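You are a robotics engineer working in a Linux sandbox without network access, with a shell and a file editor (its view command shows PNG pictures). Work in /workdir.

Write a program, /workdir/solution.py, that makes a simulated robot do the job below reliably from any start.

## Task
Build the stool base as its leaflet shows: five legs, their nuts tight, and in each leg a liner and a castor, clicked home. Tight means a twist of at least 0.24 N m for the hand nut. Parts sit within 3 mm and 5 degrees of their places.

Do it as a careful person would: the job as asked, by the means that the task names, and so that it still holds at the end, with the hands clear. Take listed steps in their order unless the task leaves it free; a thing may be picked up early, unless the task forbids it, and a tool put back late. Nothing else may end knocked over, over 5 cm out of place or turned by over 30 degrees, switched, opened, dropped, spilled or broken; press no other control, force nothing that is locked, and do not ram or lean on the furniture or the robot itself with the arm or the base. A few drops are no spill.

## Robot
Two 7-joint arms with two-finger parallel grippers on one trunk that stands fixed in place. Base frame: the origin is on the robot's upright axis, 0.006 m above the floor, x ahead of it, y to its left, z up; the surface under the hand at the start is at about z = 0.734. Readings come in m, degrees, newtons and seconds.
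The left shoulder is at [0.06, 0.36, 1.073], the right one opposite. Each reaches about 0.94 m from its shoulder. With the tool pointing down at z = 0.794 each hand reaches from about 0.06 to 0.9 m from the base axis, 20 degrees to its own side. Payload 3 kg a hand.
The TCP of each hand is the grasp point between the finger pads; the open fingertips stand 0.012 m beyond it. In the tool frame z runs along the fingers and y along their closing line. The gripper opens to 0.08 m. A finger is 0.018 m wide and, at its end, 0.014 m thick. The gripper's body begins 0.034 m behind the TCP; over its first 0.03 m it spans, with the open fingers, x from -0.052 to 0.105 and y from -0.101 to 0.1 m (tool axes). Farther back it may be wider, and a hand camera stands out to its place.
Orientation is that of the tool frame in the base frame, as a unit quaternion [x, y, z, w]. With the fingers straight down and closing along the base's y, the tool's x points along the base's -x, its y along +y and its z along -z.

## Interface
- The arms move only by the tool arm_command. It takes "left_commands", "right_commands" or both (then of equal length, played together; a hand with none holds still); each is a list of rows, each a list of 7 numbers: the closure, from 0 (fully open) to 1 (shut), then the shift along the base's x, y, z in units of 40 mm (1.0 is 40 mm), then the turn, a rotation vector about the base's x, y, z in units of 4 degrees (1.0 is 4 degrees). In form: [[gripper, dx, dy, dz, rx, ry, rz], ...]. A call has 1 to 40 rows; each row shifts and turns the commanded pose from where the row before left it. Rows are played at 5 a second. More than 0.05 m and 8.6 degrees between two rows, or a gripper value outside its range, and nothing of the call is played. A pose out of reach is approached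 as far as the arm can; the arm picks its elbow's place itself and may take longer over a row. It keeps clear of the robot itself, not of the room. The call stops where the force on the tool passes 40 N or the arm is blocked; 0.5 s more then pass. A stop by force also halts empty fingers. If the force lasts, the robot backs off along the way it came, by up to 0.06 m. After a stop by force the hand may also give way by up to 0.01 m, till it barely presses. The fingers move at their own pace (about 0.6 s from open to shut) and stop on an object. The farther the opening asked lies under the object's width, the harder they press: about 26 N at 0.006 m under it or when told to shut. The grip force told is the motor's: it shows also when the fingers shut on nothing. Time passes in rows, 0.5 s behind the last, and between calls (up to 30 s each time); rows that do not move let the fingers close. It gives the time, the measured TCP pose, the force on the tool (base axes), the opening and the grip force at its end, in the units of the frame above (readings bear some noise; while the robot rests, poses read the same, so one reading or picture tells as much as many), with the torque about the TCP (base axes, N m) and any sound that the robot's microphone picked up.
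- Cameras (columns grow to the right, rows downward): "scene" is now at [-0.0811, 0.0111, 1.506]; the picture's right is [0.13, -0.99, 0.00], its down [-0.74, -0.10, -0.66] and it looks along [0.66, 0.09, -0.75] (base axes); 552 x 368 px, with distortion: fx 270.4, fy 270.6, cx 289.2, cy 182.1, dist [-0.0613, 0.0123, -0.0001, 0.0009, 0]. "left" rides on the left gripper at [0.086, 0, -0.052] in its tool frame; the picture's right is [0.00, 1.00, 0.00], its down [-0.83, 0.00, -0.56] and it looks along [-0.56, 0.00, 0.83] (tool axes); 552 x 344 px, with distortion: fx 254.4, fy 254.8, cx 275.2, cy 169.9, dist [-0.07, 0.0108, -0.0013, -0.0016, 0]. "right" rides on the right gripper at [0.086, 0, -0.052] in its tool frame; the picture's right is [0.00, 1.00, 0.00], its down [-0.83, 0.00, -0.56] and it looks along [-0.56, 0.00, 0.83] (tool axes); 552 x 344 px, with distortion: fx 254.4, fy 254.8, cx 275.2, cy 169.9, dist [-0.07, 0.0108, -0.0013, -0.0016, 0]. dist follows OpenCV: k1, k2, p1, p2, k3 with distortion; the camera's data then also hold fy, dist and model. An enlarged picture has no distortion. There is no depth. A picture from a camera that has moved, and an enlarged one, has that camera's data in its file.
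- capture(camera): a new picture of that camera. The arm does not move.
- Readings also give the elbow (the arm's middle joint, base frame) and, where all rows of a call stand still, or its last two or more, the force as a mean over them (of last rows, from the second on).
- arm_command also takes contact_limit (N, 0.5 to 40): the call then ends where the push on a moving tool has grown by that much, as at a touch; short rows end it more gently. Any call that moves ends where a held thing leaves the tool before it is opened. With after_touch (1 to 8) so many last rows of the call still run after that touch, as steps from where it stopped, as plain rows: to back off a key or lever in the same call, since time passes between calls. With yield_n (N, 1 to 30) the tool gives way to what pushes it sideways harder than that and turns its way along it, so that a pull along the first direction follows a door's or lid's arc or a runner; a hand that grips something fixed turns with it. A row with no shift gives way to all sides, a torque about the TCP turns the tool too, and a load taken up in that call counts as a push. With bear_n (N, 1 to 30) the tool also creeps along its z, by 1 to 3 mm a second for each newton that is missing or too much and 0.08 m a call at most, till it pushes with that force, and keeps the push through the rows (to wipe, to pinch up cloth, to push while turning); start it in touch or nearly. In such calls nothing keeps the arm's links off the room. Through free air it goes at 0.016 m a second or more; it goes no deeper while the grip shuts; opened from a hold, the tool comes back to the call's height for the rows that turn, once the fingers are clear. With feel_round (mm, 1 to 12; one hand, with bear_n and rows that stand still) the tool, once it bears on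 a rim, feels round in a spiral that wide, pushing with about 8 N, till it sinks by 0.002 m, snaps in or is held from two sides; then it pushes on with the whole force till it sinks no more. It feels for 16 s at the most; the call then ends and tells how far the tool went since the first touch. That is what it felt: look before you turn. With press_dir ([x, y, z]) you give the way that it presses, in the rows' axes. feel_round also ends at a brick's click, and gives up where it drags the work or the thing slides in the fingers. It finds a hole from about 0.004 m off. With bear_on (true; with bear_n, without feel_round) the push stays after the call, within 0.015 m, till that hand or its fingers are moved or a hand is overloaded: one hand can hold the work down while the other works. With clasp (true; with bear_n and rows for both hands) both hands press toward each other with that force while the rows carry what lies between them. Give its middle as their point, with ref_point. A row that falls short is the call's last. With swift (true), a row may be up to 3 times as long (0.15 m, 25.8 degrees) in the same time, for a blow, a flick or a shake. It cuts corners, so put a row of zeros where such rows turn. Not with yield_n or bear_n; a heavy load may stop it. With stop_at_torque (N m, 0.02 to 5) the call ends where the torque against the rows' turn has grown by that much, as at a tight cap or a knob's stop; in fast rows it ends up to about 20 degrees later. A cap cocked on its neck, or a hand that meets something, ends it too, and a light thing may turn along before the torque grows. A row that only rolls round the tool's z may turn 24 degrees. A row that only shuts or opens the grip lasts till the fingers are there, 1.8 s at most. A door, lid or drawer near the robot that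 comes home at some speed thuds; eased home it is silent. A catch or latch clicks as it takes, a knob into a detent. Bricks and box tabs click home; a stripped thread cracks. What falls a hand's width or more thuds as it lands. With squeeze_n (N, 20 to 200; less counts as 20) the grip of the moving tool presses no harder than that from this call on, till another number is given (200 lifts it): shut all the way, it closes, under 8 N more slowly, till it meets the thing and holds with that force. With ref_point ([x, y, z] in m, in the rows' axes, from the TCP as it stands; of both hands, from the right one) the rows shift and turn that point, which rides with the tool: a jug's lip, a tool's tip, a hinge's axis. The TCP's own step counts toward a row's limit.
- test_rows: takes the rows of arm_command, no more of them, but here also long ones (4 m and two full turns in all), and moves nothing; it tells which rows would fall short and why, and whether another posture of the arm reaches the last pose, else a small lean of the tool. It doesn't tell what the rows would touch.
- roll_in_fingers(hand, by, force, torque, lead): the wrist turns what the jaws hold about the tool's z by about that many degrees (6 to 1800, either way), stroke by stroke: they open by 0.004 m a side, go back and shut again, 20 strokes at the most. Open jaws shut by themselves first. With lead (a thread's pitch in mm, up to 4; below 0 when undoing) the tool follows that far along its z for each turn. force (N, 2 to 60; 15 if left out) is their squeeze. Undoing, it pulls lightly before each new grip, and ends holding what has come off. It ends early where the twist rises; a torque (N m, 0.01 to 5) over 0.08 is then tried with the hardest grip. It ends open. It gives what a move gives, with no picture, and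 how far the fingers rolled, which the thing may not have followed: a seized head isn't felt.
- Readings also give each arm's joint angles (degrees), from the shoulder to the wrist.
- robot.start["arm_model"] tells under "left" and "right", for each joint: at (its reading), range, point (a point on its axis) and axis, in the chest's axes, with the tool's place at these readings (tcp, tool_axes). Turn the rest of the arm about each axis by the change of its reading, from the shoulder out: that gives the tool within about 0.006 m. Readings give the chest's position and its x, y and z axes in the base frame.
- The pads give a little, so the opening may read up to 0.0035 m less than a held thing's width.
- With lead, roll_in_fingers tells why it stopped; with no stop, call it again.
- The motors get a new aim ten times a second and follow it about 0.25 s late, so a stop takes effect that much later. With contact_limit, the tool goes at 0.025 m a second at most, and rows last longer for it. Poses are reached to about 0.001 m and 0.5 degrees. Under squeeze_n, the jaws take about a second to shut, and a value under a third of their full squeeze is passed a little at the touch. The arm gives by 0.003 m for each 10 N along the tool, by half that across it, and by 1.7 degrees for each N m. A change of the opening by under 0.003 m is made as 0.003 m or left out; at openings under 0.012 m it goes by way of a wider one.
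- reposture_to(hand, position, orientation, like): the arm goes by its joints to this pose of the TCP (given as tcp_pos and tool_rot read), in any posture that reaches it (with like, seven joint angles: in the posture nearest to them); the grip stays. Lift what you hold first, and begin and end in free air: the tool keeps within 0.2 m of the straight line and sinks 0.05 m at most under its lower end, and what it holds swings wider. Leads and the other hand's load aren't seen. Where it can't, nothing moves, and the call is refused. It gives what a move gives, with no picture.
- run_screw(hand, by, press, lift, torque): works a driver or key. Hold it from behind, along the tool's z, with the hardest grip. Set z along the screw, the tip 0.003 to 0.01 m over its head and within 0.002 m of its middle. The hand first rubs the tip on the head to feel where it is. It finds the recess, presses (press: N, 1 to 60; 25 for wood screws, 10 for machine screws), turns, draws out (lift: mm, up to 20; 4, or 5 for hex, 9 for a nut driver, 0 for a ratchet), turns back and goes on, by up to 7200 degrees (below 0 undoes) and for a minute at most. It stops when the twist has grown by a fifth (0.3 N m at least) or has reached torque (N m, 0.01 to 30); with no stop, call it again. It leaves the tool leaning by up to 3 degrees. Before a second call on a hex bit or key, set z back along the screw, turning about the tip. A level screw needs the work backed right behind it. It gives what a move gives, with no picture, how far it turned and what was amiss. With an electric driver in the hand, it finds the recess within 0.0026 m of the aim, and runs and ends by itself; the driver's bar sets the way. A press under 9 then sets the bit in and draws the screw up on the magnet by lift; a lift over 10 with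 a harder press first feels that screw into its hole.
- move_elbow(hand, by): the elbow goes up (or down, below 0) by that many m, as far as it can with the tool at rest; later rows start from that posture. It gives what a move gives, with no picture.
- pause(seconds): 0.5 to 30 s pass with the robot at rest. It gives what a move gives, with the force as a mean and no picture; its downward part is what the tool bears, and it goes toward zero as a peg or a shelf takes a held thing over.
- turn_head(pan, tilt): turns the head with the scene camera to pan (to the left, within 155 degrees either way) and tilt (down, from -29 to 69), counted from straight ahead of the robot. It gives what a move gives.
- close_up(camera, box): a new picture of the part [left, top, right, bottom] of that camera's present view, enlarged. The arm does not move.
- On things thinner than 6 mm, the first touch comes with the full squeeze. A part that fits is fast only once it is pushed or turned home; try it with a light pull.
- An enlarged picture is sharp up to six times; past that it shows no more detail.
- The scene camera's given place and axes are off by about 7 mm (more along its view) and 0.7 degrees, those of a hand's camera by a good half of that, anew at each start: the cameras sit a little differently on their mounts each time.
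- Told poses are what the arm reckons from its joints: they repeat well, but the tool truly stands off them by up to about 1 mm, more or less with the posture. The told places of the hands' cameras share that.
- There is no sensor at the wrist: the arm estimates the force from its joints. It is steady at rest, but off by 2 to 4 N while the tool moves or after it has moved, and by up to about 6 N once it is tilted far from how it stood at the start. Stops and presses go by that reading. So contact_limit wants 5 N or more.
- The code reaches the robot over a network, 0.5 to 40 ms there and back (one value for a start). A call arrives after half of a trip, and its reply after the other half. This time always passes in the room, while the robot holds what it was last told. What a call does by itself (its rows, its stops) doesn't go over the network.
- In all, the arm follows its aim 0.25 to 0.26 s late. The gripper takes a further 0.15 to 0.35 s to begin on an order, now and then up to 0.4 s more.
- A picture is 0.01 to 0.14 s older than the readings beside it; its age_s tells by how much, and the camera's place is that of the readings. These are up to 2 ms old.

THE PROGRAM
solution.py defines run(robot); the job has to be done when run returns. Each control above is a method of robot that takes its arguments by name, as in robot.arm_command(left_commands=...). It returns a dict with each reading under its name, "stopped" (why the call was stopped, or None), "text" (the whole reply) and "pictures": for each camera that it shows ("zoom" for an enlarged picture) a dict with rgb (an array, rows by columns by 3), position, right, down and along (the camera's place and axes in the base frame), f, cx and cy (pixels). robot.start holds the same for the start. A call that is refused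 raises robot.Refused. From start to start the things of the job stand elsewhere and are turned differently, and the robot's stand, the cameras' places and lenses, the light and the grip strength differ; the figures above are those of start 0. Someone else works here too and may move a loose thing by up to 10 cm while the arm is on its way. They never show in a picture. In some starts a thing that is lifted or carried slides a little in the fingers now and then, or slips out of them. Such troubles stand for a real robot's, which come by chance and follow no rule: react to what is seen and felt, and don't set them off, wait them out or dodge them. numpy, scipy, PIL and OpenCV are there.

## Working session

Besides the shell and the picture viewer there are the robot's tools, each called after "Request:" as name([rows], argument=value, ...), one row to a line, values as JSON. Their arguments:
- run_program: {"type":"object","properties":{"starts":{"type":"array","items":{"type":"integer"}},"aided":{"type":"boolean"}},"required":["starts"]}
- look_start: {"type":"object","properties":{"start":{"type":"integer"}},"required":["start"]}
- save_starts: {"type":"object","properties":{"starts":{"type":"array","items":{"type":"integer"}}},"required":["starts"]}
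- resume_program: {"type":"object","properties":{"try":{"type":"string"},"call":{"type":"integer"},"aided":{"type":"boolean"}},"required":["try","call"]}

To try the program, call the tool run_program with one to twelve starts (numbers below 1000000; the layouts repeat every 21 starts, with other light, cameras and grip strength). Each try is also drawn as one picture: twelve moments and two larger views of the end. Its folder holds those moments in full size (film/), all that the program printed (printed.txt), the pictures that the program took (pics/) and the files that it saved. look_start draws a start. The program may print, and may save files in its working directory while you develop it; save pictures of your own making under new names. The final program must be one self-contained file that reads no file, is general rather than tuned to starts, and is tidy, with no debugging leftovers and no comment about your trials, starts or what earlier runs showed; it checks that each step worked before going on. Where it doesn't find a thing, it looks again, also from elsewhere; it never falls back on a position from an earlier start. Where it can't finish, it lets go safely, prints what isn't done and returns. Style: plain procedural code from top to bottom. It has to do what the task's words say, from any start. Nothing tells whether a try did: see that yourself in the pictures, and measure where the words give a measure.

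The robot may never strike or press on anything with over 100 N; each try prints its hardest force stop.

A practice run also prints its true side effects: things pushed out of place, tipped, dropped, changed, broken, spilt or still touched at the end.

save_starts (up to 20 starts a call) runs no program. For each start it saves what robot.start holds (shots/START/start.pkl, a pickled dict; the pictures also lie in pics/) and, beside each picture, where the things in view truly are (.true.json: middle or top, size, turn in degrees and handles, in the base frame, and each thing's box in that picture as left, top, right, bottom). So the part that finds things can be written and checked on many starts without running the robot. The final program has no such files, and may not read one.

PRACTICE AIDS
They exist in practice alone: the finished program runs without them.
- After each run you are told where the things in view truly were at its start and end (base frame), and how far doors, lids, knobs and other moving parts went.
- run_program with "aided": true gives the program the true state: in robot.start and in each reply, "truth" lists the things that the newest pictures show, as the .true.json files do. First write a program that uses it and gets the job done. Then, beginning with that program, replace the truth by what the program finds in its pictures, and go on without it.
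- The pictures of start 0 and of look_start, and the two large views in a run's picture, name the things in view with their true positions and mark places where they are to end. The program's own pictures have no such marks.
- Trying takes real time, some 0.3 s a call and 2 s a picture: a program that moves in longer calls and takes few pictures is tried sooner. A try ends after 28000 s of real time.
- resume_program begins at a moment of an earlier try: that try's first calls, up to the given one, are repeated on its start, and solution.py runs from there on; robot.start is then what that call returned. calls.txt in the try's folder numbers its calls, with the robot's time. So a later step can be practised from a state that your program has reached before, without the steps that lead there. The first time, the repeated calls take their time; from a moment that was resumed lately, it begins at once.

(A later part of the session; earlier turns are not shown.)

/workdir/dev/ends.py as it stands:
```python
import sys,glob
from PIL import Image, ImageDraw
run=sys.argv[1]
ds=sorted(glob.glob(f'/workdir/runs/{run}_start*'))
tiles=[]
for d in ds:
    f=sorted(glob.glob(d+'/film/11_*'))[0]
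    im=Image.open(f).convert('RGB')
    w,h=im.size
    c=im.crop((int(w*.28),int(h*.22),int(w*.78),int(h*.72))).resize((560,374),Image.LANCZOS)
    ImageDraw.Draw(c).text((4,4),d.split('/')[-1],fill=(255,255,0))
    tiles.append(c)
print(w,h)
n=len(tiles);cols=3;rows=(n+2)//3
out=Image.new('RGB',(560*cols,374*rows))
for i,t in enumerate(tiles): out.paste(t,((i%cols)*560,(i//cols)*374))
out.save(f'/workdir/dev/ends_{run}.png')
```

```bash
cd /workdir; python3 dev/ends.py 037; ls src; wc -l src/*; grep -n "^def \|^# ---" solution.py | sed -n 40,200p
```

```text
640 400
s1_shapes.py
s2_vision.py
s3_search.py
s4_arm.py
s5_seats.py
s6_survey.py
s7_plan.py
s8_skills.py
s9_run.py
  271 src/s1_shapes.py
  151 src/s2_vision.py
  171 src/s3_search.py
  257 src/s4_arm.py
   49 src/s5_seats.py
  241 src/s6_survey.py
  291 src/s7_plan.py
  380 src/s8_skills.py
   76 src/s9_run.py
 1887 total
316:def outline(kind, eye):
337:def visible_edges(view, thing, screens):
346:def match_edges(view, points, tangents, reach):
370:def screens_for(view, thing, things):
379:def fit(things, views, slack, around, reaches=(0.004, 0.003, 0.002, 0.001, 0.001), axes=np.eye(3), calibrate=()):
424:# ---------------------------------------------------------------- finding things in pictures
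427:def attitudes(kind, thorough):
447:def template(kind, direction):
456:def flatten(view, plane, cells, grain):
466:def unexplained(view, things):
472:def search(kind, view, plane, extent, turns):
494:def best_turns(turns, scores, count):
502:def facing(view, point):
507:def evidence(thing):
511:def likeliest(guesses):
517:def locate(kind, view, near, extent, around, turns, tries, slack):
530:def triangulate(kind, views, near, extent):
549:def sweep_stem(castor, views, around, solids):
561:def looks_right(view, kind, point):
569:def find_hub(view, near, extent, turns):
574:def fit_cameras(hub_views, other_views, pads):
595:# ---------------------------------------------------------------- the arms
601:def note(reply):
612:def tool(hand):
618:def joints(hand):
622:def opening(hand):
626:def read_start(start):
640:def forward(hand, angles):
654:def postures(hand, targets):
677:def upright(x=0.0, y=0.0, z=0.0, yaw=0.0):
682:def misgivings(poses):
687:def check_load(hand):
698:def play(robot, hand, steps, **options):
711:def steps_to(start, end, stride):
717:def glide(robot, hand, target, stride=0.015, **options):
722:def trim(robot, hand, target):
731:def jaws(robot, hand, width, **options):
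736:def swing(robot, hand, angles, splits=3):
759:def gaps_along(hand, poses):
768:def travel(robot, hand, target):
792:def low_way(hand, target):
810:def carry(robot, hand, target):
825:def park(robot, *hands):
834:def take_turn(robot, hand):
838:def look(robot, camera, point, radius):
853:# ---------------------------------------------------------------- the seats
855:def base_of(kind, seat):
860:def mouth(kind, seat):
870:def home(kind, seat, yaw=0):
874:def homes(kind, seat):
879:def proud(part, seat):
885:def seat_of(part):
897:def room_for(kind, *seats):
902:# ---------------------------------------------------------------- keeping track of the table
911:def find_jig(robot):
942:def look_closely(robot, point, radius, spared=None, seen_from=(), earlier=()):
970:def cheapest(costs):
974:def find_stem(castor, views):
986:def seen_in(view, part, slack, **options):
993:def plausibility(guess):
998:def identify(part, views, spread):
1022:def letdowns(part):
1027:def inspect(robot, part, follow=True):
1050:def has_room(part):
1057:def parts(things):
1061:def missing(kind):
1066:def off_centre(view, point):
1070:def promise(find):
1075:def sightings(kind, view):
1090:def candidates(kind, views):
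1105:def follow_up(robot, views):
1116:def survey(robot):
1143:# ---------------------------------------------------------------- planning the grasps
1164:def tips_at(place, tilt):
1170:def grip_frames(kind):
1199:def grips(kind):
1218:def way_out(pose):
1224:def stand_off(pose):
1229:def hand_skin(width):
1235:def with_shadows(solids):
1241:def effort(poses, widths, solids, clear=0.007):
1266:def picking(part, to_come=()):
1278:def setting(part, goals, wanted):
1290:def resting_places(part):
1312:def plan_direct(part, seat, picks):
1320:def plan_halt(part, picks, finishes, seats):
1344:def in_the_way(kind, seat, margin):
1357:def best_move(group, clearing, kind, seat, margin):
1379:def best_stroke(part, ways):
1393:def plan_nudge(part):
1411:def plan(kind, seat, margin):
1434:# ---------------------------------------------------------------- handling the parts
1436:def confirm(robot, hand, part):
1446:def come_over(robot, hand, part, pose, width):
1457:def come_down(robot, hand, pose):
1467:def back_off(robot, hand):
1473:def grasp(robot, hand, part, grip, approach):
1488:def lift(robot, hand):
1498:def let_go(robot, hand):
1512:def seen_held(view, part, pose, hold):
1519:def measure_hold(robot, hand, untouched):
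1551:def push(robot, hand, target, force, rim=np.inf, touch=0.0):
1586:def put(robot, hand, goals, seat=None):
1621:def hover(robot, hand, pose):
1629:def sight_seat(robot, hand, kind, seat, views):
1644:def nudge(robot, hand, part, stroke):
1656:def carry_out(robot, move):
1667:def handiest(poses, width, spared):
1676:def roll(robot, hand, angle, stride, **options):
1685:def come_onto(robot, nut, wound):
1695:def come_off(robot, hand, nut):
1702:def tighten(robot, nut):
1724:def slacken(robot, nut):
1732:def measure_skew(robot, leg):
1744:def straighten(robot, leg):
1763:def press_liner(robot, liner):
1781:def press_castor(robot, castor):
1803:def put_aside(robot, hand):
1814:# ---------------------------------------------------------------- the job
1819:def is_done(kind, seat):
1826:def next_job(tries):
1833:def advance(robot, kind, seat, margin):
1844:def free_hands(robot):
1852:def build(robot):
1877:def run(robot):
```

View /workdir/dev/ends_037.png

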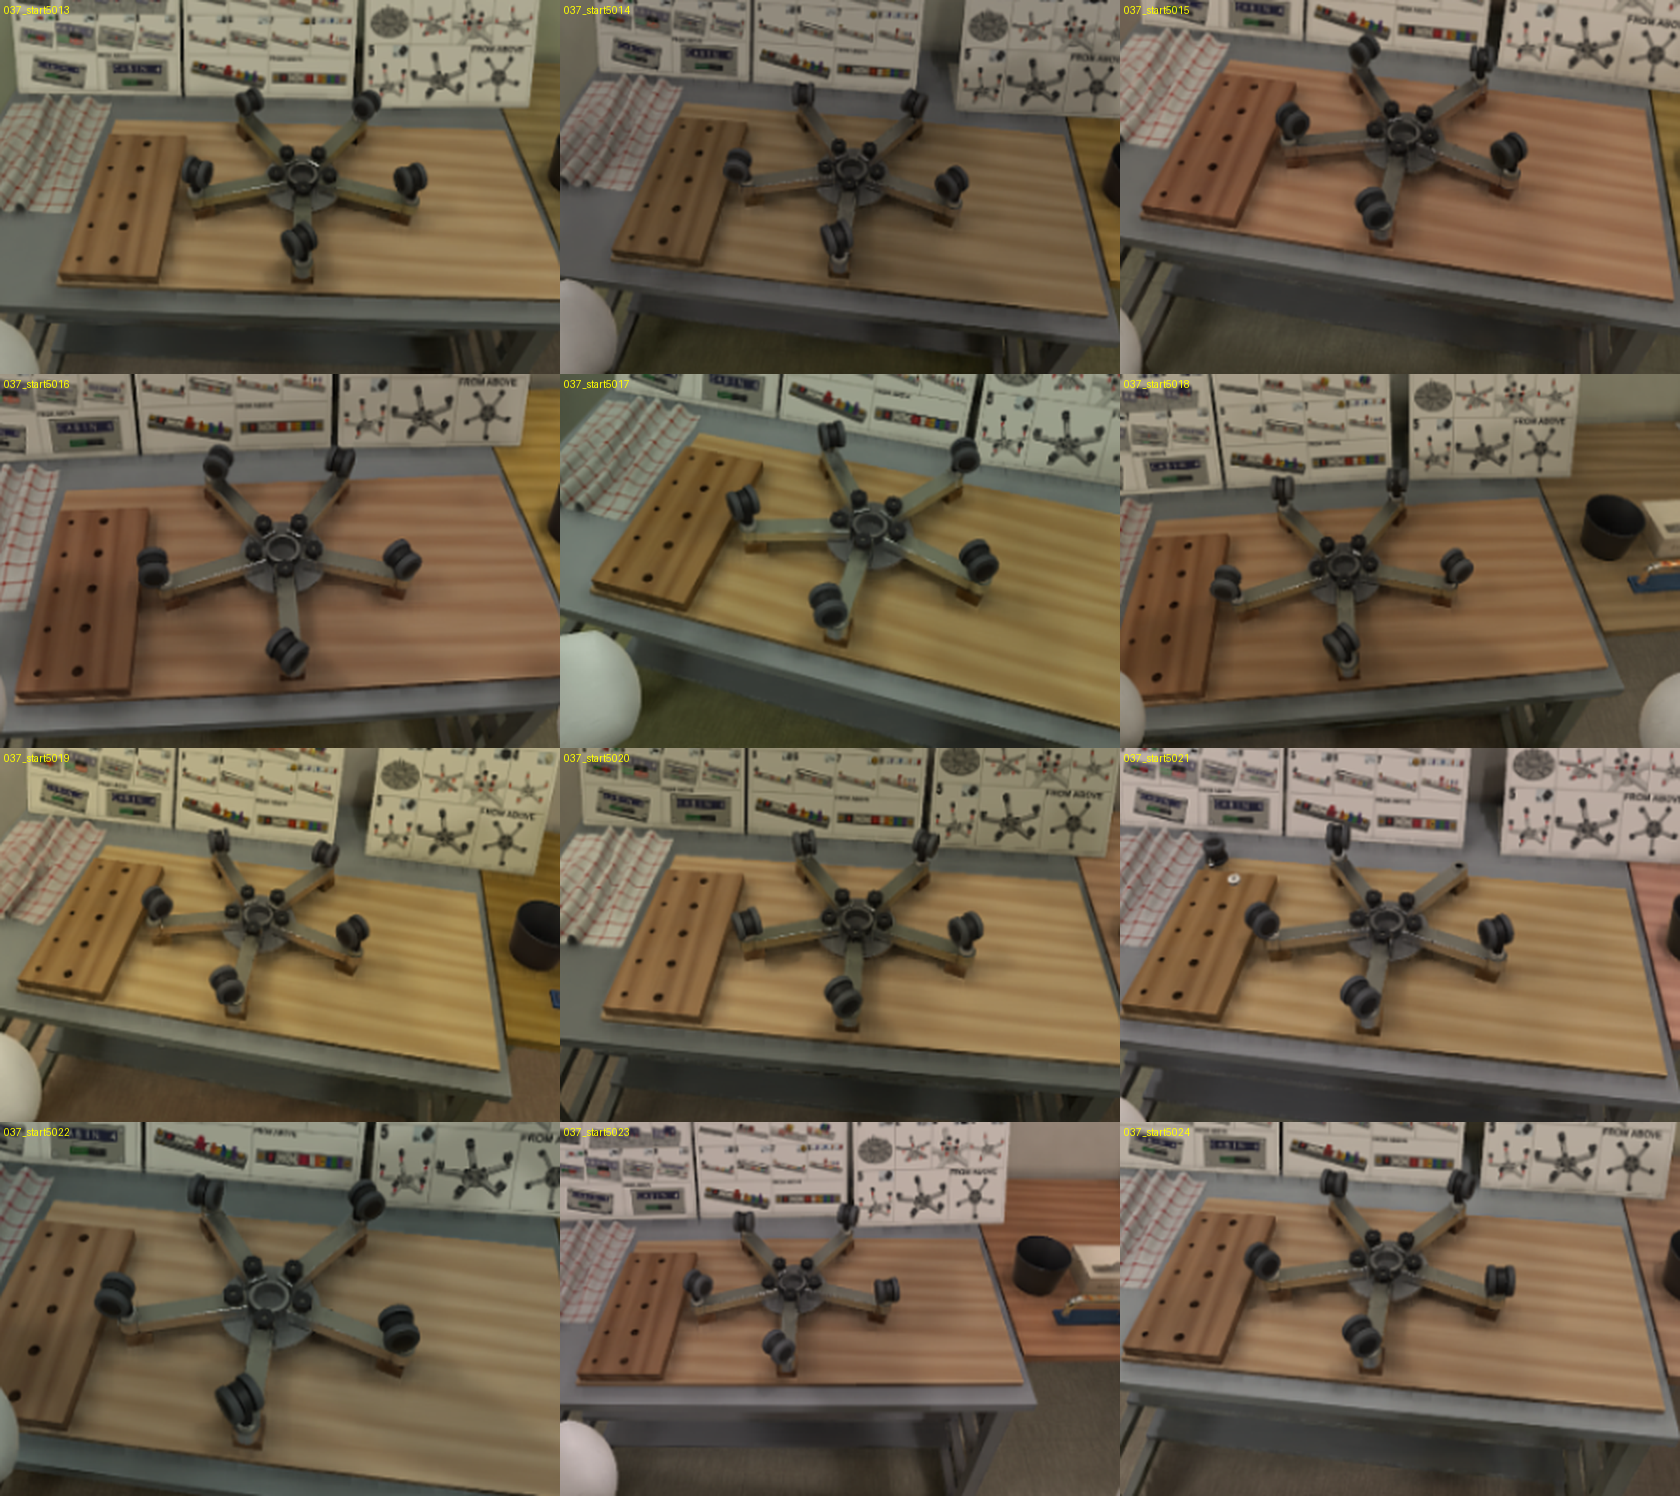

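```bash
cd /workdir; cat src/s4_arm.py src/s5_seats.py
```

```text
# ---------------------------------------------------------------- the arms

class Setback(Exception):
    """A step did not work; the job goes on from a fresh look."""


def note(reply):
    """Keeps the readings, counts the sounds heard and lets what is held follow its hand."""
    heard = " ".join(text for text in reply["text"].splitlines() if text.startswith("heard"))
    SOUNDS.update(click="snap" in heard or "click" in heard, pop="pop" in heard)
    READINGS.update(reply)
    for hand, arm in ARMS.items():
        if arm.get("load"):
            arm["load"]["pose"] = tool(hand) @ arm["hold"]
    return reply


def tool(hand):
    pose = frame(*READINGS[hand + "_tcp_pos"])
    pose[:3, :3] = Rotation.from_quat(READINGS[hand + "_tool_rot"]).as_matrix()
    return pose


def joints(hand):
    return np.array(READINGS[hand + "_joint angles"], float)


def opening(hand):
    return READINGS[hand + "_opening"]


def read_start(start):
    note(start)
    CAMERAS["scene"] = dict(lens=start["pictures"]["scene"], error=np.eye(4))
    for hand in HANDS:
        arm = ARMS[hand] = {key: np.array(value, float) for key, value in start["arm_model"][hand].items()}
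        arm["point"] += start["chest position"]
        arm["rest"] = frame(*arm["tcp"] + start["chest position"])
        arm["rest"][:3, :3] = Rotation.from_matrix(arm["tool_axes"].T).as_matrix()
        arm["sense"] = np.sign(arm["axis"][6] @ arm["rest"][:3, 2])
        arm.update(aim=tool(hand), closure=0.0, load=None, parked=False)
        lens = start["pictures"][hand]
        CAMERAS[hand] = dict(lens=lens, error=np.eye(4), mount=inv(tool(hand)) @ camera_pose(lens))


def forward(hand, angles):
    """The tool's poses and the arm's Jacobians (a row for each joint) at these postures."""
    arm = ARMS[hand]
    poses, points, axes = np.tile(np.eye(4), (len(angles), 1, 1)), [], []
    for axis, point, turn in zip(unit(arm["axis"]), arm["point"], np.radians(angles - arm["at"]).T[..., None, None]):
        points.append(apply(poses, point))
        axes.append(poses[:, :3, :3] @ axis)
        skew = np.cross(np.eye(3), axis)
        poses[:, :3, :3] = poses[:, :3, :3] @ (np.eye(3) + np.sin(turn) * skew + (1 - np.cos(turn)) * (skew @ skew))
        poses[:, :3, 3] = points[-1] - poses[:, :3, :3] @ point
    poses, points, axes = poses @ arm["rest"], np.stack(points, 1), np.stack(axes, 1)
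    return poses, np.concatenate([np.cross(axes, poses[:, None, :3, 3] - points), axes], 2)


def postures(hand, targets):
    """Elbow-up joint angles for tool poses, and their strain: infinite out of reach or by the other shoulder."""
    arm = ARMS[hand]
    low, high = np.array([[-120, -60, -80, 30, -140, -20, -999], [120, 95, 80, 158, 140, 140, 999]])
    angles = np.tile([0.0, 25, 0, 110, 0, 50, -45], (len(targets), 1))
    angles[:, 0] = heading(apply(targets, (0, 0, -0.2)) - arm["point"][0]) * arm["axis"][0, 2]
    poses, jacobians = forward(hand, angles)
    angles[:, 6] += np.degrees((twist_to(poses, targets) * jacobians[:, 6])[:, 3:].sum(1))
    weights, swivel = np.array([1, 1, 1, 0.25, 0.25, 0.25, 0.02]), np.tile(np.eye(7)[:, 2:3], (len(targets), 1, 1))
    for _ in range(25):
        poses, jacobians = forward(hand, angles)
        error = np.c_[twist_to(poses, targets), -np.radians(angles[:, 2])] * weights
        slopes = np.concatenate([jacobians, swivel], 2) * weights
        normal = slopes @ slopes.swapaxes(1, 2) + (1e-5 + 0.2 * (error ** 2).sum(1))[:, None, None] * np.eye(7)
        angles = (angles + np.degrees(np.linalg.solve(normal, slopes @ error[..., None])[..., 0])).clip(low, high)
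    angles[:, 6] = (angles[:, 6] + 225) % 360 - 225
    apart = norm((apply(targets, (0, 0, -0.2)) - arm["point"][0] * (1, -1, 1))[:, :2], axis=1)
    beyond = np.c_[(55 - angles[:, 3]) / 15, (angles[:, 3] - 145) / 12, (20 - angles[:, 5]) / 25,
                   (np.abs(angles[:, 4]) - 50) / 70, (np.abs(angles[:, 6] + 45) - 135) / 20, (0.48 - apart) / 0.06]
    reached = (norm(error[:, :6], axis=1) < 0.0005) & (np.abs(angles[:, 6] + 45) < 159) & (apart > 0.36)
    return angles, np.where(reached, (beyond.clip(0) ** 2).sum(1), np.inf)


def upright(x=0.0, y=0.0, z=0.0, yaw=0.0):
    """The tool pointing down; at yaw 0 its camera is on the robot's side."""
    return frame(x, y, z, pitch=180, yaw=yaw)


def misgivings(poses):
    """A cost for tool poses like those at which something went wrong."""
    return sum(2 * np.exp(-norm((poses - failed)[:, :3] * (1.5, 1.5, 1.5, 30), axis=(1, 2)) ** 2) for failed in FAILED)


def check_load(hand):
    """A part that has left the fingers will first be looked for straight below."""
    part = ARMS[hand]["load"]
    if part and (opening(hand) < 0.004 or "left the tool" in str(READINGS["stopped"])):
        fall = np.arange(0, -0.5, -0.002)[:, None] * UP
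        landed = distance(spot(part) + fall, obstacles(part)) < SHAPES[part["kind"]]["rest"]
        part.update(pose=shifted(part["pose"], fall[landed.argmax()]), seat=None, sure=False, spread=WIDE)
        ARMS[hand]["load"] = None
        raise Setback(f"the {part['kind']} has slipped out of the fingers")


def play(robot, hand, steps, **options):
    """Plays twists as rows and keeps track of the commanded pose."""
    arm = ARMS[hand]
    rows = [np.r_[arm["closure"], step[:3] / 0.04, np.degrees(step[3:]) / 4].tolist() for step in steps]
    reply = note(robot.arm_command(**{hand + "_commands": rows}, **options))
    for step in steps:
        arm["aim"] = moved(arm["aim"], step)
    if reply["stopped"] or "out of reach" in reply["text"]:
        arm["aim"] = tool(hand)
    check_load(hand)
    return reply


def steps_to(start, end, stride):
    twist = twist_to(start, end)
    count = min(40, 1 + int(max(norm(twist[:3]) / stride, np.degrees(norm(twist[3:])) / 7)))
    return [twist / count] * count


def glide(robot, hand, target, stride=0.015, **options):
    """Goes straight to the pose. Tells whether it got there without being stopped."""
    return not play(robot, hand, steps_to(ARMS[hand]["aim"], target, stride), **options)["stopped"]


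def trim(robot, hand, target):
    """Takes out what the arm's friction has left of a move through free air."""
    for _ in range(4):
        error = twist_to(tool(hand), target)
        if norm(error[:3] * (1, 1, 0.5)) < 0.0003 or norm(error[:3]) > 0.005:
            break
        play(robot, hand, [error * (0.8, 0.8, 0.8, 0.5, 0.5, 0.5)])


def jaws(robot, hand, width, **options):
    ARMS[hand]["closure"] = float(np.clip(1 - width / 0.08, 0, 1))
    play(robot, hand, [np.zeros(6)], **options)


def swing(robot, hand, angles, splits=3):
    """Goes to the posture by the joints. A way that is refused or curves much is gone in halves."""
    way = forward(hand, np.linspace(joints(hand), angles, 9))[0]
    pose, points = way[-1], way[:, :3, 3]
    bulge = norm(points - np.linspace(points[0], points[-1], 9), axis=1).max()
    sag = min(points[0, 2], points[-1, 2]) - points[:, 2].min()
    if bulge < 0.1 and sag < 0.02 or not splits:
        try:
            reply = note(robot.reposture_to(hand=hand, position=points[-1].tolist(), like=angles.tolist(),
                                            orientation=Rotation.from_matrix(pose[:3, :3]).as_quat().tolist()))
            ARMS[hand]["aim"] = tool(hand) if reply["stopped"] else pose
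            check_load(hand)
            if reply["stopped"]:
                raise Setback(f"the {hand} arm was stopped on its way")
            return
        except robot.Refused as refusal:
            if not splits:
                FAILED.append(pose)
                raise Setback(f"the {hand} arm has no way there ({refusal})")
    for stop in (joints(hand) + angles) / 2, angles:
        swing(robot, hand, stop, splits - 1)


def gaps_along(hand, poses):
    """How near the hand and its load come to anything at each of these tool poses."""
    arm = ARMS[hand]
    points = skin(hand_solids(opening(hand)), 0.015)
    if arm["load"]:
        points = np.vstack([points, skin(placed(arm["hold"], SHAPES[arm["load"]["kind"]]["solids"]), 0.008)])
    return distance(apply(poses, points), obstacles(arm["load"]), 0.06).min(1)


def travel(robot, hand, target):
    """Takes the hand and its load through free air to the pose, by way of raised postures where needed."""
    (end,), (strain,) = postures(hand, target[None])
    if strain == np.inf:
        raise Setback(f"a pose is out of the {hand} arm's reach")
    start, route, widest = joints(hand), [end], -1
    routes = [route]
    for lift in np.outer((8, 16, 26), np.eye(7)[1]):
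        routes += [[(start + end) / 2 - lift, end], [start - lift, end], [end - lift, end],
                   [start - lift, end - lift, end]]
    for stops in sorted(routes, key=len) if the("jig") else []:
        path = np.vstack([np.linspace(a, b, 30) for a, b in zip([start] + stops, stops)])
        gaps = gaps_along(hand, forward(hand, path)[0])
        gone = np.minimum(np.abs(path - start).max(1), np.abs(path - end).max(1))
        spare = (gaps - np.minimum(0.03, min(gaps[0], gaps[-1], 0.012) - 0.001 + 0.001 * gone)).min()
        if spare > widest:
            route, widest = stops, spare
        if spare >= 0:
            break
    ARMS[hand]["parked"] = False
    for stop in route:
        swing(robot, hand, stop)


def low_way(hand, target):
    """Tool poses that take the held part there, as straight as can be and low over what is known to lie between."""
    start, end = ARMS[hand]["aim"], postures(hand, target[None])[0][0]
    clear = 0.06 if any(map(missing, STEPS)) else 0.015 + 0.1 * SHAPES[ARMS[hand]["load"]["kind"]]["radius"]
    count = 2 + int(max(norm((target - start)[:3, 3]) / 0.017, np.abs(end - joints(hand)).max() / 6))
    ranks, straight = np.arange(count), np.linspace(start[:3, 3], target[:3, 3], count)
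    for curve in 0, 0.5, 1:
        way, low = forward(hand, np.linspace(joints(hand), end, count))[0], ranks
        way[:, :3, 3] = straight + (way[:, :3, 3] - straight) * (curve, curve, 0)
        while len(low := low[gaps_along(hand, way[low]) < clear]):
            way[low, 2, 3] += 0.005
        way[:, 2, 3] = (way[:, 2, 3] - 0.014 * (np.abs(ranks - ranks[:, None]) - 1).clip(0)).max(1)
        angles, strain = postures(hand, way)
        if strain.max() < np.inf and np.abs(np.diff(angles, axis=0)).max() < 30:
            return [start, *way, target]
    return []


def carry(robot, hand, target):
    """Takes the held part to the pose, gently and low if it can. The elbow strays in rows and is set right."""
    way = low_way(hand, target)
    steps = [step for a, b in zip(way, way[1:]) for step in steps_to(a, b, 0.023)]
    for first in range(0, len(steps), 10):
        if play(robot, hand, steps[first:first + 10])["stopped"]:
            FAILED.append(target)
            raise Setback(f"the {hand} arm was stopped on its way")
        (angles,), (strain,) = postures(hand, ARMS[hand]["aim"][None])
        if strain < np.inf and 12 < np.abs(angles - joints(hand)).max() < 90:
            swing(robot, hand, angles)
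    if norm((tool(hand) - target)[:3, 3]) > 0.005 or not way:
        travel(robot, hand, target)


def park(robot, *hands):
    """Takes these arms out of the way and out of the head's sight."""
    for hand in hands:
        if not ARMS[hand]["parked"]:
            yaw = -42 if hand == "right" else 42
            travel(robot, hand, upright(0.35, np.copysign(0.62, yaw), 1.1, yaw))
            ARMS[hand]["parked"] = True


def take_turn(robot, hand):
    park(robot, *(other for other in HANDS if other != hand))


def look(robot, camera, point, radius):
    """An enlarged view of a ball of that radius."""
    lens = CAMERAS[camera]["lens"]
    told = camera_pose(lens) if camera == "scene" else tool(camera) @ CAMERAS[camera]["mount"]
    local = apply(inv(told @ CAMERAS[camera]["error"]), point)
    slant, size = local[:2] / local[2], np.array(lens["rgb"].shape[1::-1])
    middle = lens["f"] * slant * (1 + lens["dist"][0] * slant @ slant) + (lens["cx"], lens["cy"])
    half = size / 2 * np.clip(2 * radius * lens["f"] * norm(local) / local[2] ** 2 / size[1], 1 / 6, 1)
    middle = middle.clip(half, size - half)
    reply = robot.close_up(camera=camera, box=np.rint(np.r_[middle - half, middle + half]).astype(int).tolist())
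    screens = [] if camera == "scene" else placed(tool(camera), hand_solids(opening(camera))[:5])
    return dict(make_view(camera, reply["pictures"]["zoom"], screens), target=point)



# ---------------------------------------------------------------- the seats

def base_of(kind, seat):
    """The thing that takes such a part."""
    return the({"liner": "leg", "castor": "liner"}[kind], seat) if kind in ("liner", "castor") else the("hub")


def mouth(kind, seat):
    """Where the part's nose enters: the top of the stud, of the leg's socket or of the liner."""
    spoke, base = the("hub")["pose"] @ SPOKES[seat], base_of(kind, seat)
    if kind in ("leg", "nut"):
        return spoke @ frame(0.055, 0, 0.06)
    if base is None:
        return spoke @ frame(0.215, 0, 0.048 if kind == "liner" else 0.056)
    return frame(*apply(base["pose"], (0.08, 0, 0.012) if kind == "liner" else (0, 0, 0.004)))


def home(kind, seat, yaw=0):
    return mouth(kind, seat) @ frame(z=-SHAPES[kind]["depth"], yaw=yaw) @ inv(frame(*SHAPES[kind]["nose"]))


def homes(kind, seat):
    """The poses to choose from. A leg is laid a shade clockwise, as tightening turns the hub that way under it."""
    return np.array([home(kind, seat, yaw) for yaw in ([-0.3] if kind == "leg" else range(0, 360, 15))])


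def proud(part, seat):
    """How far the part's nose is from its home, as a vector."""
    nose = SHAPES[part["kind"]]["nose"]
    return apply(part["pose"], nose) - apply(home(part["kind"], seat), nose)


def seat_of(part):
    """The number of the seat that the part has entered and sits straight in, if any."""
    kind = part["kind"]
    for seat in range(5):
        off = proud(part, seat)
        askew = kind == "leg" and norm(spot(part) - home(kind, seat)[:3, 3]) > 0.0025 and not the("nut", seat)
        if (base_of(kind, seat) and norm(off[:2]) < 0.005 and -0.012 < off[2] < SHAPES[kind]["depth"] - 0.003
                and part["pose"][2, 2] > 0.98 and not askew):
            return seat
    return None


def room_for(kind, *seats):
    """The solids of the parts to come, whichever way they will face."""
    return solids_of([dict(kind=kind, pose=pose) for seat in seats for pose in homes(kind, seat)[::6]])
```

```bash
cd /workdir; cat src/s7_plan.py
```

```text
# ---------------------------------------------------------------- planning the grasps

# Ways to come at a grip: turned about the tool's x (the closing fingers set the part right),
# with a gap at each finger, with a clearance for the hand's body, at a cost.
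APPROACHES = [(frame(), 0.006, 0.007, 0), (frame(), 0.0025, 0.007, 1.5), (frame(), 0.003, 0.0025, 6),
              (frame(roll=15), 0.006, 0.007, 3), (frame(roll=-15), 0.006, 0.007, 3)]

# The poses in which a part may be let go on a flat top.
RESTS = {
    "leg": [frame(z=0.012), frame(z=0.0183, roll=90), frame(z=0.0183, roll=-90), frame(z=0.012, roll=180),
            frame(z=0.0985, pitch=-90)],
    "nut": [frame(z=0.0085), frame(z=0.0085, roll=180)]
    + [frame(z=z, pitch=pitch) @ frame(yaw=spin)
       for z, pitch in ((0.0149, 90), (0.0164, 103)) for spin in np.arange(22.5, 360, 45)],
    "liner": [frame(z=0.02), frame(z=0.004, roll=180)]
    + [frame(z=0.0136, pitch=pitch) @ frame(yaw=spin) for pitch in (76, 106) for spin in range(0, 360, 15)],
    "castor": [frame(z=0.0224, roll=90), frame(z=0.0224, roll=-90),
               frame(z=0.025, pitch=-85), frame(z=0.025, pitch=56)],
}


def tips_at(place, tilt):
    """The frame of a grip that leans by tilt and whose fingers end at the place."""
    side = np.copysign(0.009, tilt)
    return place @ frame(side * (1 - abs(tilt) / 45) ** 2, pitch=tilt) @ frame(-side, 0, 0.012)


def grip_frames(kind):
    """Where the part can be gripped: frames (y across the fingers, z toward the wrist), widths and costs."""
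    if kind == "leg":
        sides = [(0, 0.0075, 0.032, 0), (0, 0.0015, 0.032, 1), (180, 0.0015, 0.032, 1),
                 (90, 0.002, 0.021, 0), (-90, 0.002, 0.021, 0)]
        return [(tips_at(frame(x, 0, -0.0015, roll) @ frame(z=-deep), tilt), width, (x / 0.07) ** 2 + extra)
                for roll, deep, width, extra in sides
                for x in np.linspace(-0.06, 0.045, 8) for tilt in range(-50, 51, 10)]
    if kind == "castor":
        faces = [(frame(x, pitch=pitch) @ frame(z=back), 0.0448, 80 * back)
                 for x, back in ((-0.013, 0), (0, 0), (0, 0.012)) for pitch in range(0, 360, 10)]
        leans = [(0, quarter + lean, 0) for quarter in range(0, 360, 90) for lean in (30, 38, 45, 52, 60)]
        leans += [(side * 0.0157, side * lean, 0) for side in (-1, 1) for lean in range(0, 181, 15)]
        leans += [(side * 0.0157, side * lean, 0.007) for side in (-1, 1) for lean in (45, 135)]
        return faces + [(frame(y=y, pitch=pitch) @ frame(pitch=lean, yaw=90) @ frame(z=back), 0.05, 0.3 + 400 * back)
                        for y, lean, back in leans for pitch in range(0, 180, 15)]
    if kind == "nut":
        yaws, middle = np.arange(22.5, 360, 45), 0.0025
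        ends = [(0, 0.0065, 0.0303, 0), (180, 0.0065, 0.0303, 0), (0, -0.0015, 0.0303, 2), (180, 0.0035, 0.0303, 2)]
    else:
        yaws, middle = range(0, 360, 15), 0
        ends = [(0, 0.0026, 0.0255, 0), (180, 0.0026, 0.0255, 0), (180, -0.011, 0.017, 1)]
    from_an_end = [(tips_at(frame(roll=roll, yaw=yaw) @ frame(z=-deep), tilt), width, cost)
                   for roll, deep, width, cost in ends for yaw in yaws for tilt in (0, 10, 20, 30, 38, 45, 52)]
    return from_an_end + [(frame(z=middle, pitch=tilt, yaw=yaw) @ frame(z=0.005), ends[0][2], 0)
                          for yaw in yaws for tilt in (70, 90, 110)]


@lru_cache(maxsize=None)
def grips(kind):
    """The tool's poses in the part's frame, the widths, and the costs of carrying and of fitting the part so."""
    model = SHAPES[kind]
    found = [(place @ upright(yaw=yaw), width, cost) for place, width, cost in grip_frames(kind) for yaw in (0, 180)]
    poses, widths, costs = (np.array(column, float) for column in zip(*found))
    for width in set(widths):
        same = np.flatnonzero(widths == width)
        gaps = distance(apply(inv(poses[same]), skin(model["solids"], 0.005)), hand_solids(width + 0.008)).min(1)
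        costs[same[gaps < 0.002]] = np.inf
    poses, widths, costs = poses[costs < np.inf], widths[costs < np.inf], costs[costs < np.inf]
    eyes = poses @ CAMERAS["left"]["mount"]
    sight = apply(inv(eyes), model["nose"] + 0.021 * UP * (kind == "leg"))
    unseen = np.abs(sight[:, 1]) > 0.55 * sight[:, 2]
    if kind == "castor":
        unseen |= hidden(eyes[:, :3, 3], np.array(model["nose"]), model["solids"][:4], 0)
    lever = norm((poses[:, :3, 3] - model["nose"])[:, :2], axis=1)
    return poses, widths, costs, 5.0 * unseen + {"castor": 100 * lever, "leg": (lever / 0.065) ** 4}.get(kind, 0)


def way_out(pose):
    """The steepest way off a part that passes between the open fingers."""
    closing = pose[..., :3, 1]
    return unit(UP - closing * closing[..., 2:])


def stand_off(pose):
    return shifted(pose, 0.045 * way_out(pose) - 0.04 * pose[..., :3, 2])


@lru_cache(maxsize=None)
def hand_skin(width):
    solids = hand_solids(width)
    return (skin(solids[:2], 0.005), skin(solids[2:4], 0.007), skin(solids[4:9], 0.016), skin(solids[9:], 0.03),
            skin(solids[4:9], 0.006))


def with_shadows(solids):
    """The solids and the room under them, from where there is no way straight up."""
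    return list(solids) + [(shifted(place, -drop * UP), size) for place, size in solids for drop in (0.02, 0.04, 0.06)
                           if place[2, 3] - drop > spot(the("jig"))[2] + 0.01]


def effort(poses, widths, solids, clear=0.007):
    """What it costs each hand to work at these tool poses, its body that clear: infinitely much where it can't."""
    shape, widths, poses = poses.shape[:-2], np.broadcast_to(widths, poses.shape[:-2]).ravel(), poses.reshape(-1, 4, 4)
    lean, slant = np.degrees(np.arccos(-poses[:, 2, 2].clip(-1, 1))), np.abs(poses[:, 2, 1])
    costs = np.tile(np.where((lean < 62) & (slant < 0.55), (lean / 50) ** 1.3 + 2 * slant, np.inf), (2, 1))
    costs += misgivings(poses)
    for (side, hand), targets in product(enumerate(HANDS), (poses, stand_off(poses))):
        stretch = norm(targets[:, :3, 3] - ARMS[hand]["point"][0], axis=1)
        costs[side] += np.where(stretch < 1.02, np.maximum(stretch - 0.7, 0), np.inf)
        open_ = costs[side] < np.inf
        if open_.any():
            costs[side, open_] += postures(hand, targets[open_])[1] / 2
    solids = with_shadows(solids)
    for width in set(widths):
        tips, shafts, body, wrist, fine_body = hand_skin(width)
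        for targets, points, least, ample in (
                (poses, tips, -0.0005, 0.001), (poses, shafts, 0.001, 0.006), (poses, body, clear, 0.02),
                (poses, wrist, 0.007, 0.02), (stand_off(poses), body, 0.007, 0.01), (poses, fine_body, clear, 0.007)):
            open_ = (costs.min(0) < np.inf) & (widths == width)
            if open_.any() and least < ample:
                gaps = distance(apply(targets[open_], points), solids, ample).min(1)
                costs[:, open_] += np.where(gaps < least, np.inf, (ample - gaps) / (ample - least))
    return costs.reshape(2, *shape)


def picking(part, to_come=()):
    """For each hand and grip: the cost of picking the part up, and the best approach."""
    poses, widths, costs, _ = grips(part["kind"])
    solids, way_up = obstacles(part) + list(to_come), np.arange(0.01, 0.09, 0.01)[:, None, None] * UP
    overlap = -distance(skin(solids_of([part]), 0.005) + way_up, solids_of(parts(others(part))) + list(to_come)).min()
    if overlap > 0.002 and part.get("seat") is None:
        costs = costs + np.inf
    ways = np.array([effort(part["pose"] @ poses @ turn, widths + 2 * gap, solids, clear) + costs + extra
                     for turn, gap, clear, extra in APPROACHES[:5 if part["kind"] in ("leg", "castor") else 3]])
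    return ways.min(0), ways.argmin(0)


def setting(part, goals, wanted):
    """For each hand, goal and wanted grip: the cost of having the part there. Equal tool poses are costed once."""
    poses, widths, _, _ = grips(part["kind"])
    tools, costs = goals[:, None] @ poses, np.full((2, len(goals), len(poses)), np.inf)
    goal, grip = np.nonzero(wanted & ((np.abs(tools[..., 2, 1]) < 0.1) | (part["kind"] == "castor")))
    keys = np.rint(1e4 * np.c_[tools[goal, grip].reshape(-1, 16), widths[grip]]).astype(int)
    _, first, same = np.unique(keys, axis=0, return_index=True, return_inverse=True)
    distinct = effort(tools[goal[first], grip[first]], widths[grip[first]] + 0.012, obstacles(part))
    costs[:, goal, grip] = distinct[:, same.ravel()]
    return costs


def resting_places(part):
    """Free spots on the table, the board and the rack, in no leg's way. For each, the poses the part may lie in."""
    jig, kind = the("jig"), part["kind"]
    rests = [rest for rest in RESTS[kind] if rest[2, 2] > part["pose"][2, 2] - 0.7 or kind == "castor"]
    small = kind in ("nut", "liner")
    grids = [(0 if small else 2, np.arange(-0.22, -0.13, 0.02), np.arange(0.52, 0.63, 0.02), [TABLE_Z]),
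             (3 if small else 12, np.arange(-0.19, 0.15, 0.015), np.arange(-0.4, 0.22, 0.015), [0]),
             (3 if small else 2, np.arange(-0.167, 0.07, 0.038), [0.285 if small else 0.31], [0.024])]
    around = solids_of(others(part, jig)) + room_for("leg", *range(5)) + room_for("castor", *range(5))
    body, places = skin(SHAPES[kind]["solids"], 0.01), []
    for level, (most, *grid) in enumerate(grids):
        points, solids = apply(jig["pose"], list(product(*grid))), solids_of([jig])[level:] + around
        room = distance(points + 0.024 * UP, solids, 0.09) - 0.03 * norm(points - spot(jig) + (0.15, 0, 0), axis=1)
        for _ in range(most):
            if room.max() > 0.03:
                point = points[room.argmax()]
                room[norm(points - point, axis=1) < 0.11] = 0
                poses = np.array([frame(*point, yaw=yaw) @ rest for rest in rests for yaw in range(0, 360, 30)])
                places.append(poses[distance(apply(poses, body), solids).min(1) > 0.014])
    return [poses for poses in places if len(poses)]


def plan_direct(part, seat, picks):
    """The cheapest way to take the part to its seat in one go."""
    goals = homes(part["kind"], seat)
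    costs = picks + setting(part, goals, picks.min(0) < np.inf).min(1) + grips(part["kind"])[3]
    side, grip = cheapest(costs)
    return dict(cost=costs.min(), side=side, grip=grip, seat=seat, goals=goals)


def plan_halt(part, picks, finishes, seats):
    """The cheapest halt, on a free spot or in one of these seats, from which a finishing grip can be had.

    Where there is none, a second halt has to give one, or else a later one: from a roomy spot, nearer to upright.
    """
    kind, best, onward = part["kind"], dict(cost=np.inf), finishes
    any_grip = kind in ("nut", "liner") or kind == "leg" and part["pose"][2, 2] < 0.5
    wanted = (picks.min(0) < picks.min() + 3) | (finishes.min(0) < finishes.min() + 3) | any_grip
    halts = [(None, poses) for poses in resting_places(part)] + [(seat, homes(kind, seat)[::2]) for seat in seats]
    settings = [setting(part, goals, wanted) for _, goals in halts]
    for there in settings:
        onward = np.minimum(onward, 12 + (there + (there + finishes[:, None]).min((0, 2))[:, None]).min(1))
    for (seat, goals), there in zip(halts, settings):
        first = there + picks[:, None] + (0 if seat is None else 1 + grips(kind)[3])
        tipped = (1 - goals[:, 2, 2]) * (kind != "castor")
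        first += 1.5 * norm(goals[0, :3, 3] - spot(part)) + 3 * part.get("halts", 0) * tipped[:, None]
        later = 24 + 16 * tipped - 10 * (there < np.inf).any(0).mean(1)
        costs = 1.2 + first + (there + onward[:, None]).min((0, 2)).clip(None, later)[:, None]
        side, goal, grip = cheapest(costs)
        if costs.min() < best["cost"]:
            best = dict(cost=costs.min(), side=side, grip=grip, seat=seat, goals=goals[goal:goal + 1])
    return best


def in_the_way(kind, seat, margin):
    """The loose parts within the margin of the room for this one, and those that it would shut in."""
    room, blockers, shut_in = room_for(kind, seat), [], []
    for part in loose(*STEPS):
        gap = distance(skin(solids_of([part]), 0.005) + 0.01 * UP * (kind == "leg"), room, 0.1).min()
        if gap < margin:
            blockers.append(part)
        elif (gap < 0.1 and kind in ("leg", "castor") and not part.get("halts")
              and picking(part, room)[0].min() > picking(part)[0].min() + 4):
            shut_in.append(part)
    return blockers, shut_in


def best_move(group, clearing, kind, seat, margin):
    """The cheapest move of one of these parts: toward the seat or, when clearing, out of the way."""
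    best, options = dict(cost=np.inf), [(part, *picking(part)) for part in group]
    options = sorted((option for option in options if option[1].min() < np.inf), key=lambda option: option[1].min())
    for halting, (part, picks, approaches) in product((True,) if clearing else (False, True), options):
        if halting and best["cost"] < 7:
            break
        if halting:
            _, _, carrying, fitting = grips(part["kind"])
            finishes, spare = np.tile(carrying + fitting, (2, 1)), []
            if not clearing:
                finishes += setting(part, homes(kind, seat), fitting < np.inf).min(1)
                spare = [s for s in range(5) if kind in ("leg", "castor") and base_of(kind, s) and not the(kind, s)
                         and s != seat and all(other is part for other in sum(in_the_way(kind, s, margin), []))]
            move = plan_halt(part, picks, finishes, spare) if finishes.min() < np.inf else best
        else:
            move = plan_direct(part, seat, picks)
        if move["cost"] < best["cost"]:
            best = dict(move, part=part, approach=APPROACHES[approaches[move["side"], move["grip"]]])
    return best


def best_stroke(part, ways):
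    """The cheapest stroke with the shut fingers along one of these ways: each has points, a heading and a cost."""
    strokes, costs = [], []
    for (points, yaw, cost), tilt, side in product(ways, range(-45, 46, 15), (0, 180)):
        strokes.append([tips_at(frame(*point, yaw=yaw), tilt) @ upright(yaw=side) for point in points])
        costs.append(cost)
    strokes = np.array(strokes)
    costs = costs + effort(strokes[:, 0], 0.0, obstacles(), 0.003)
    open_ = costs.min(0) < np.inf
    costs[:, open_] += effort(strokes[open_, 1:], 0.0, obstacles(part), 0.003).max(2)
    side, best = cheapest(costs)
    return dict(cost=costs.min(), side=side, part=part, stroke=strokes[best])


def plan_nudge(part):
    """A short push that takes the part toward more room and better reach, never to an edge."""
    own, solids, ways = solids_of([part]), obstacles(part), []
    body, front = skin(own, 0.008) + 0.003 * UP, apply(the("jig")["pose"], (-0.12, 0, 0))
    inland = placed(the("jig")["pose"], [box(frame(), 0.4, 0.84, 1)])
    for yaw, length, (turn, gap) in product(range(0, 360, 15), (0.022, 0.04), ((0, 0.013), (90, 0.018))):
        way = frame(yaw=yaw)[:3, 0]
        behind = spot(part) + 0.002 * UP - np.arange(0, 0.13, 0.002)[:, None] * way
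        start, ends = behind[np.argmax(distance(behind, own) > gap)], spot(part) + np.outer((0, length - 0.004), way)
        crowding = np.mean(distance(body + ends[1] - ends[0], solids) < 0)
        gain = np.diff(distance(ends + 0.025 * UP, solids_of(others(part, the("jig"))), 0.1))[0]
        before, after = distance(ends, inland, 1.0)
        cost = 40 * crowding - 200 * gain - 30 * length * way @ unit(front - spot(part))
        points = np.linspace(start, start + length * way, 3)
        ways.append((points, yaw + turn, cost if after < max(before, 0) else np.inf))
    return best_stroke(part, ways)


def plan(kind, seat, margin):
    """The next move toward having such a part in the seat.

    What is in the way goes first, then a leg that has been stood on its end to turn it over.
    Where no grip can be had, a neighbour is taken away or the part is nudged.
    """
    blockers, shut_in = in_the_way(kind, seat, margin)
    wanted = blockers or [leg for leg in loose("leg") if leg["pose"][2, 0] > 0.9 and kind == "leg"] or loose(kind)
    neighbours = [part for part in loose(*STEPS) if not part.get("halts")
                  and any(0 < norm(spot(part) - spot(other)) < 0.12 for other in wanted)]
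    for group in blockers + shut_in, wanted, neighbours:
        usable = [part["kind"] for part in group] == [kind] or group is wanted and not blockers
        move = best_move(group, group is neighbours or not usable, kind, seat, margin)
        if move["cost"] < np.inf:
            return move
    for part in wanted:
        move = plan_nudge(part)
        if move["cost"] < np.inf and (blockers or setting(part, homes(kind, seat), True).min() < np.inf):
            return move
        part.update(sure=False, new=True, stuck=picking(part)[0].min() == np.inf)
    raise Setback(f"no way was found to bring a {kind} there")
```

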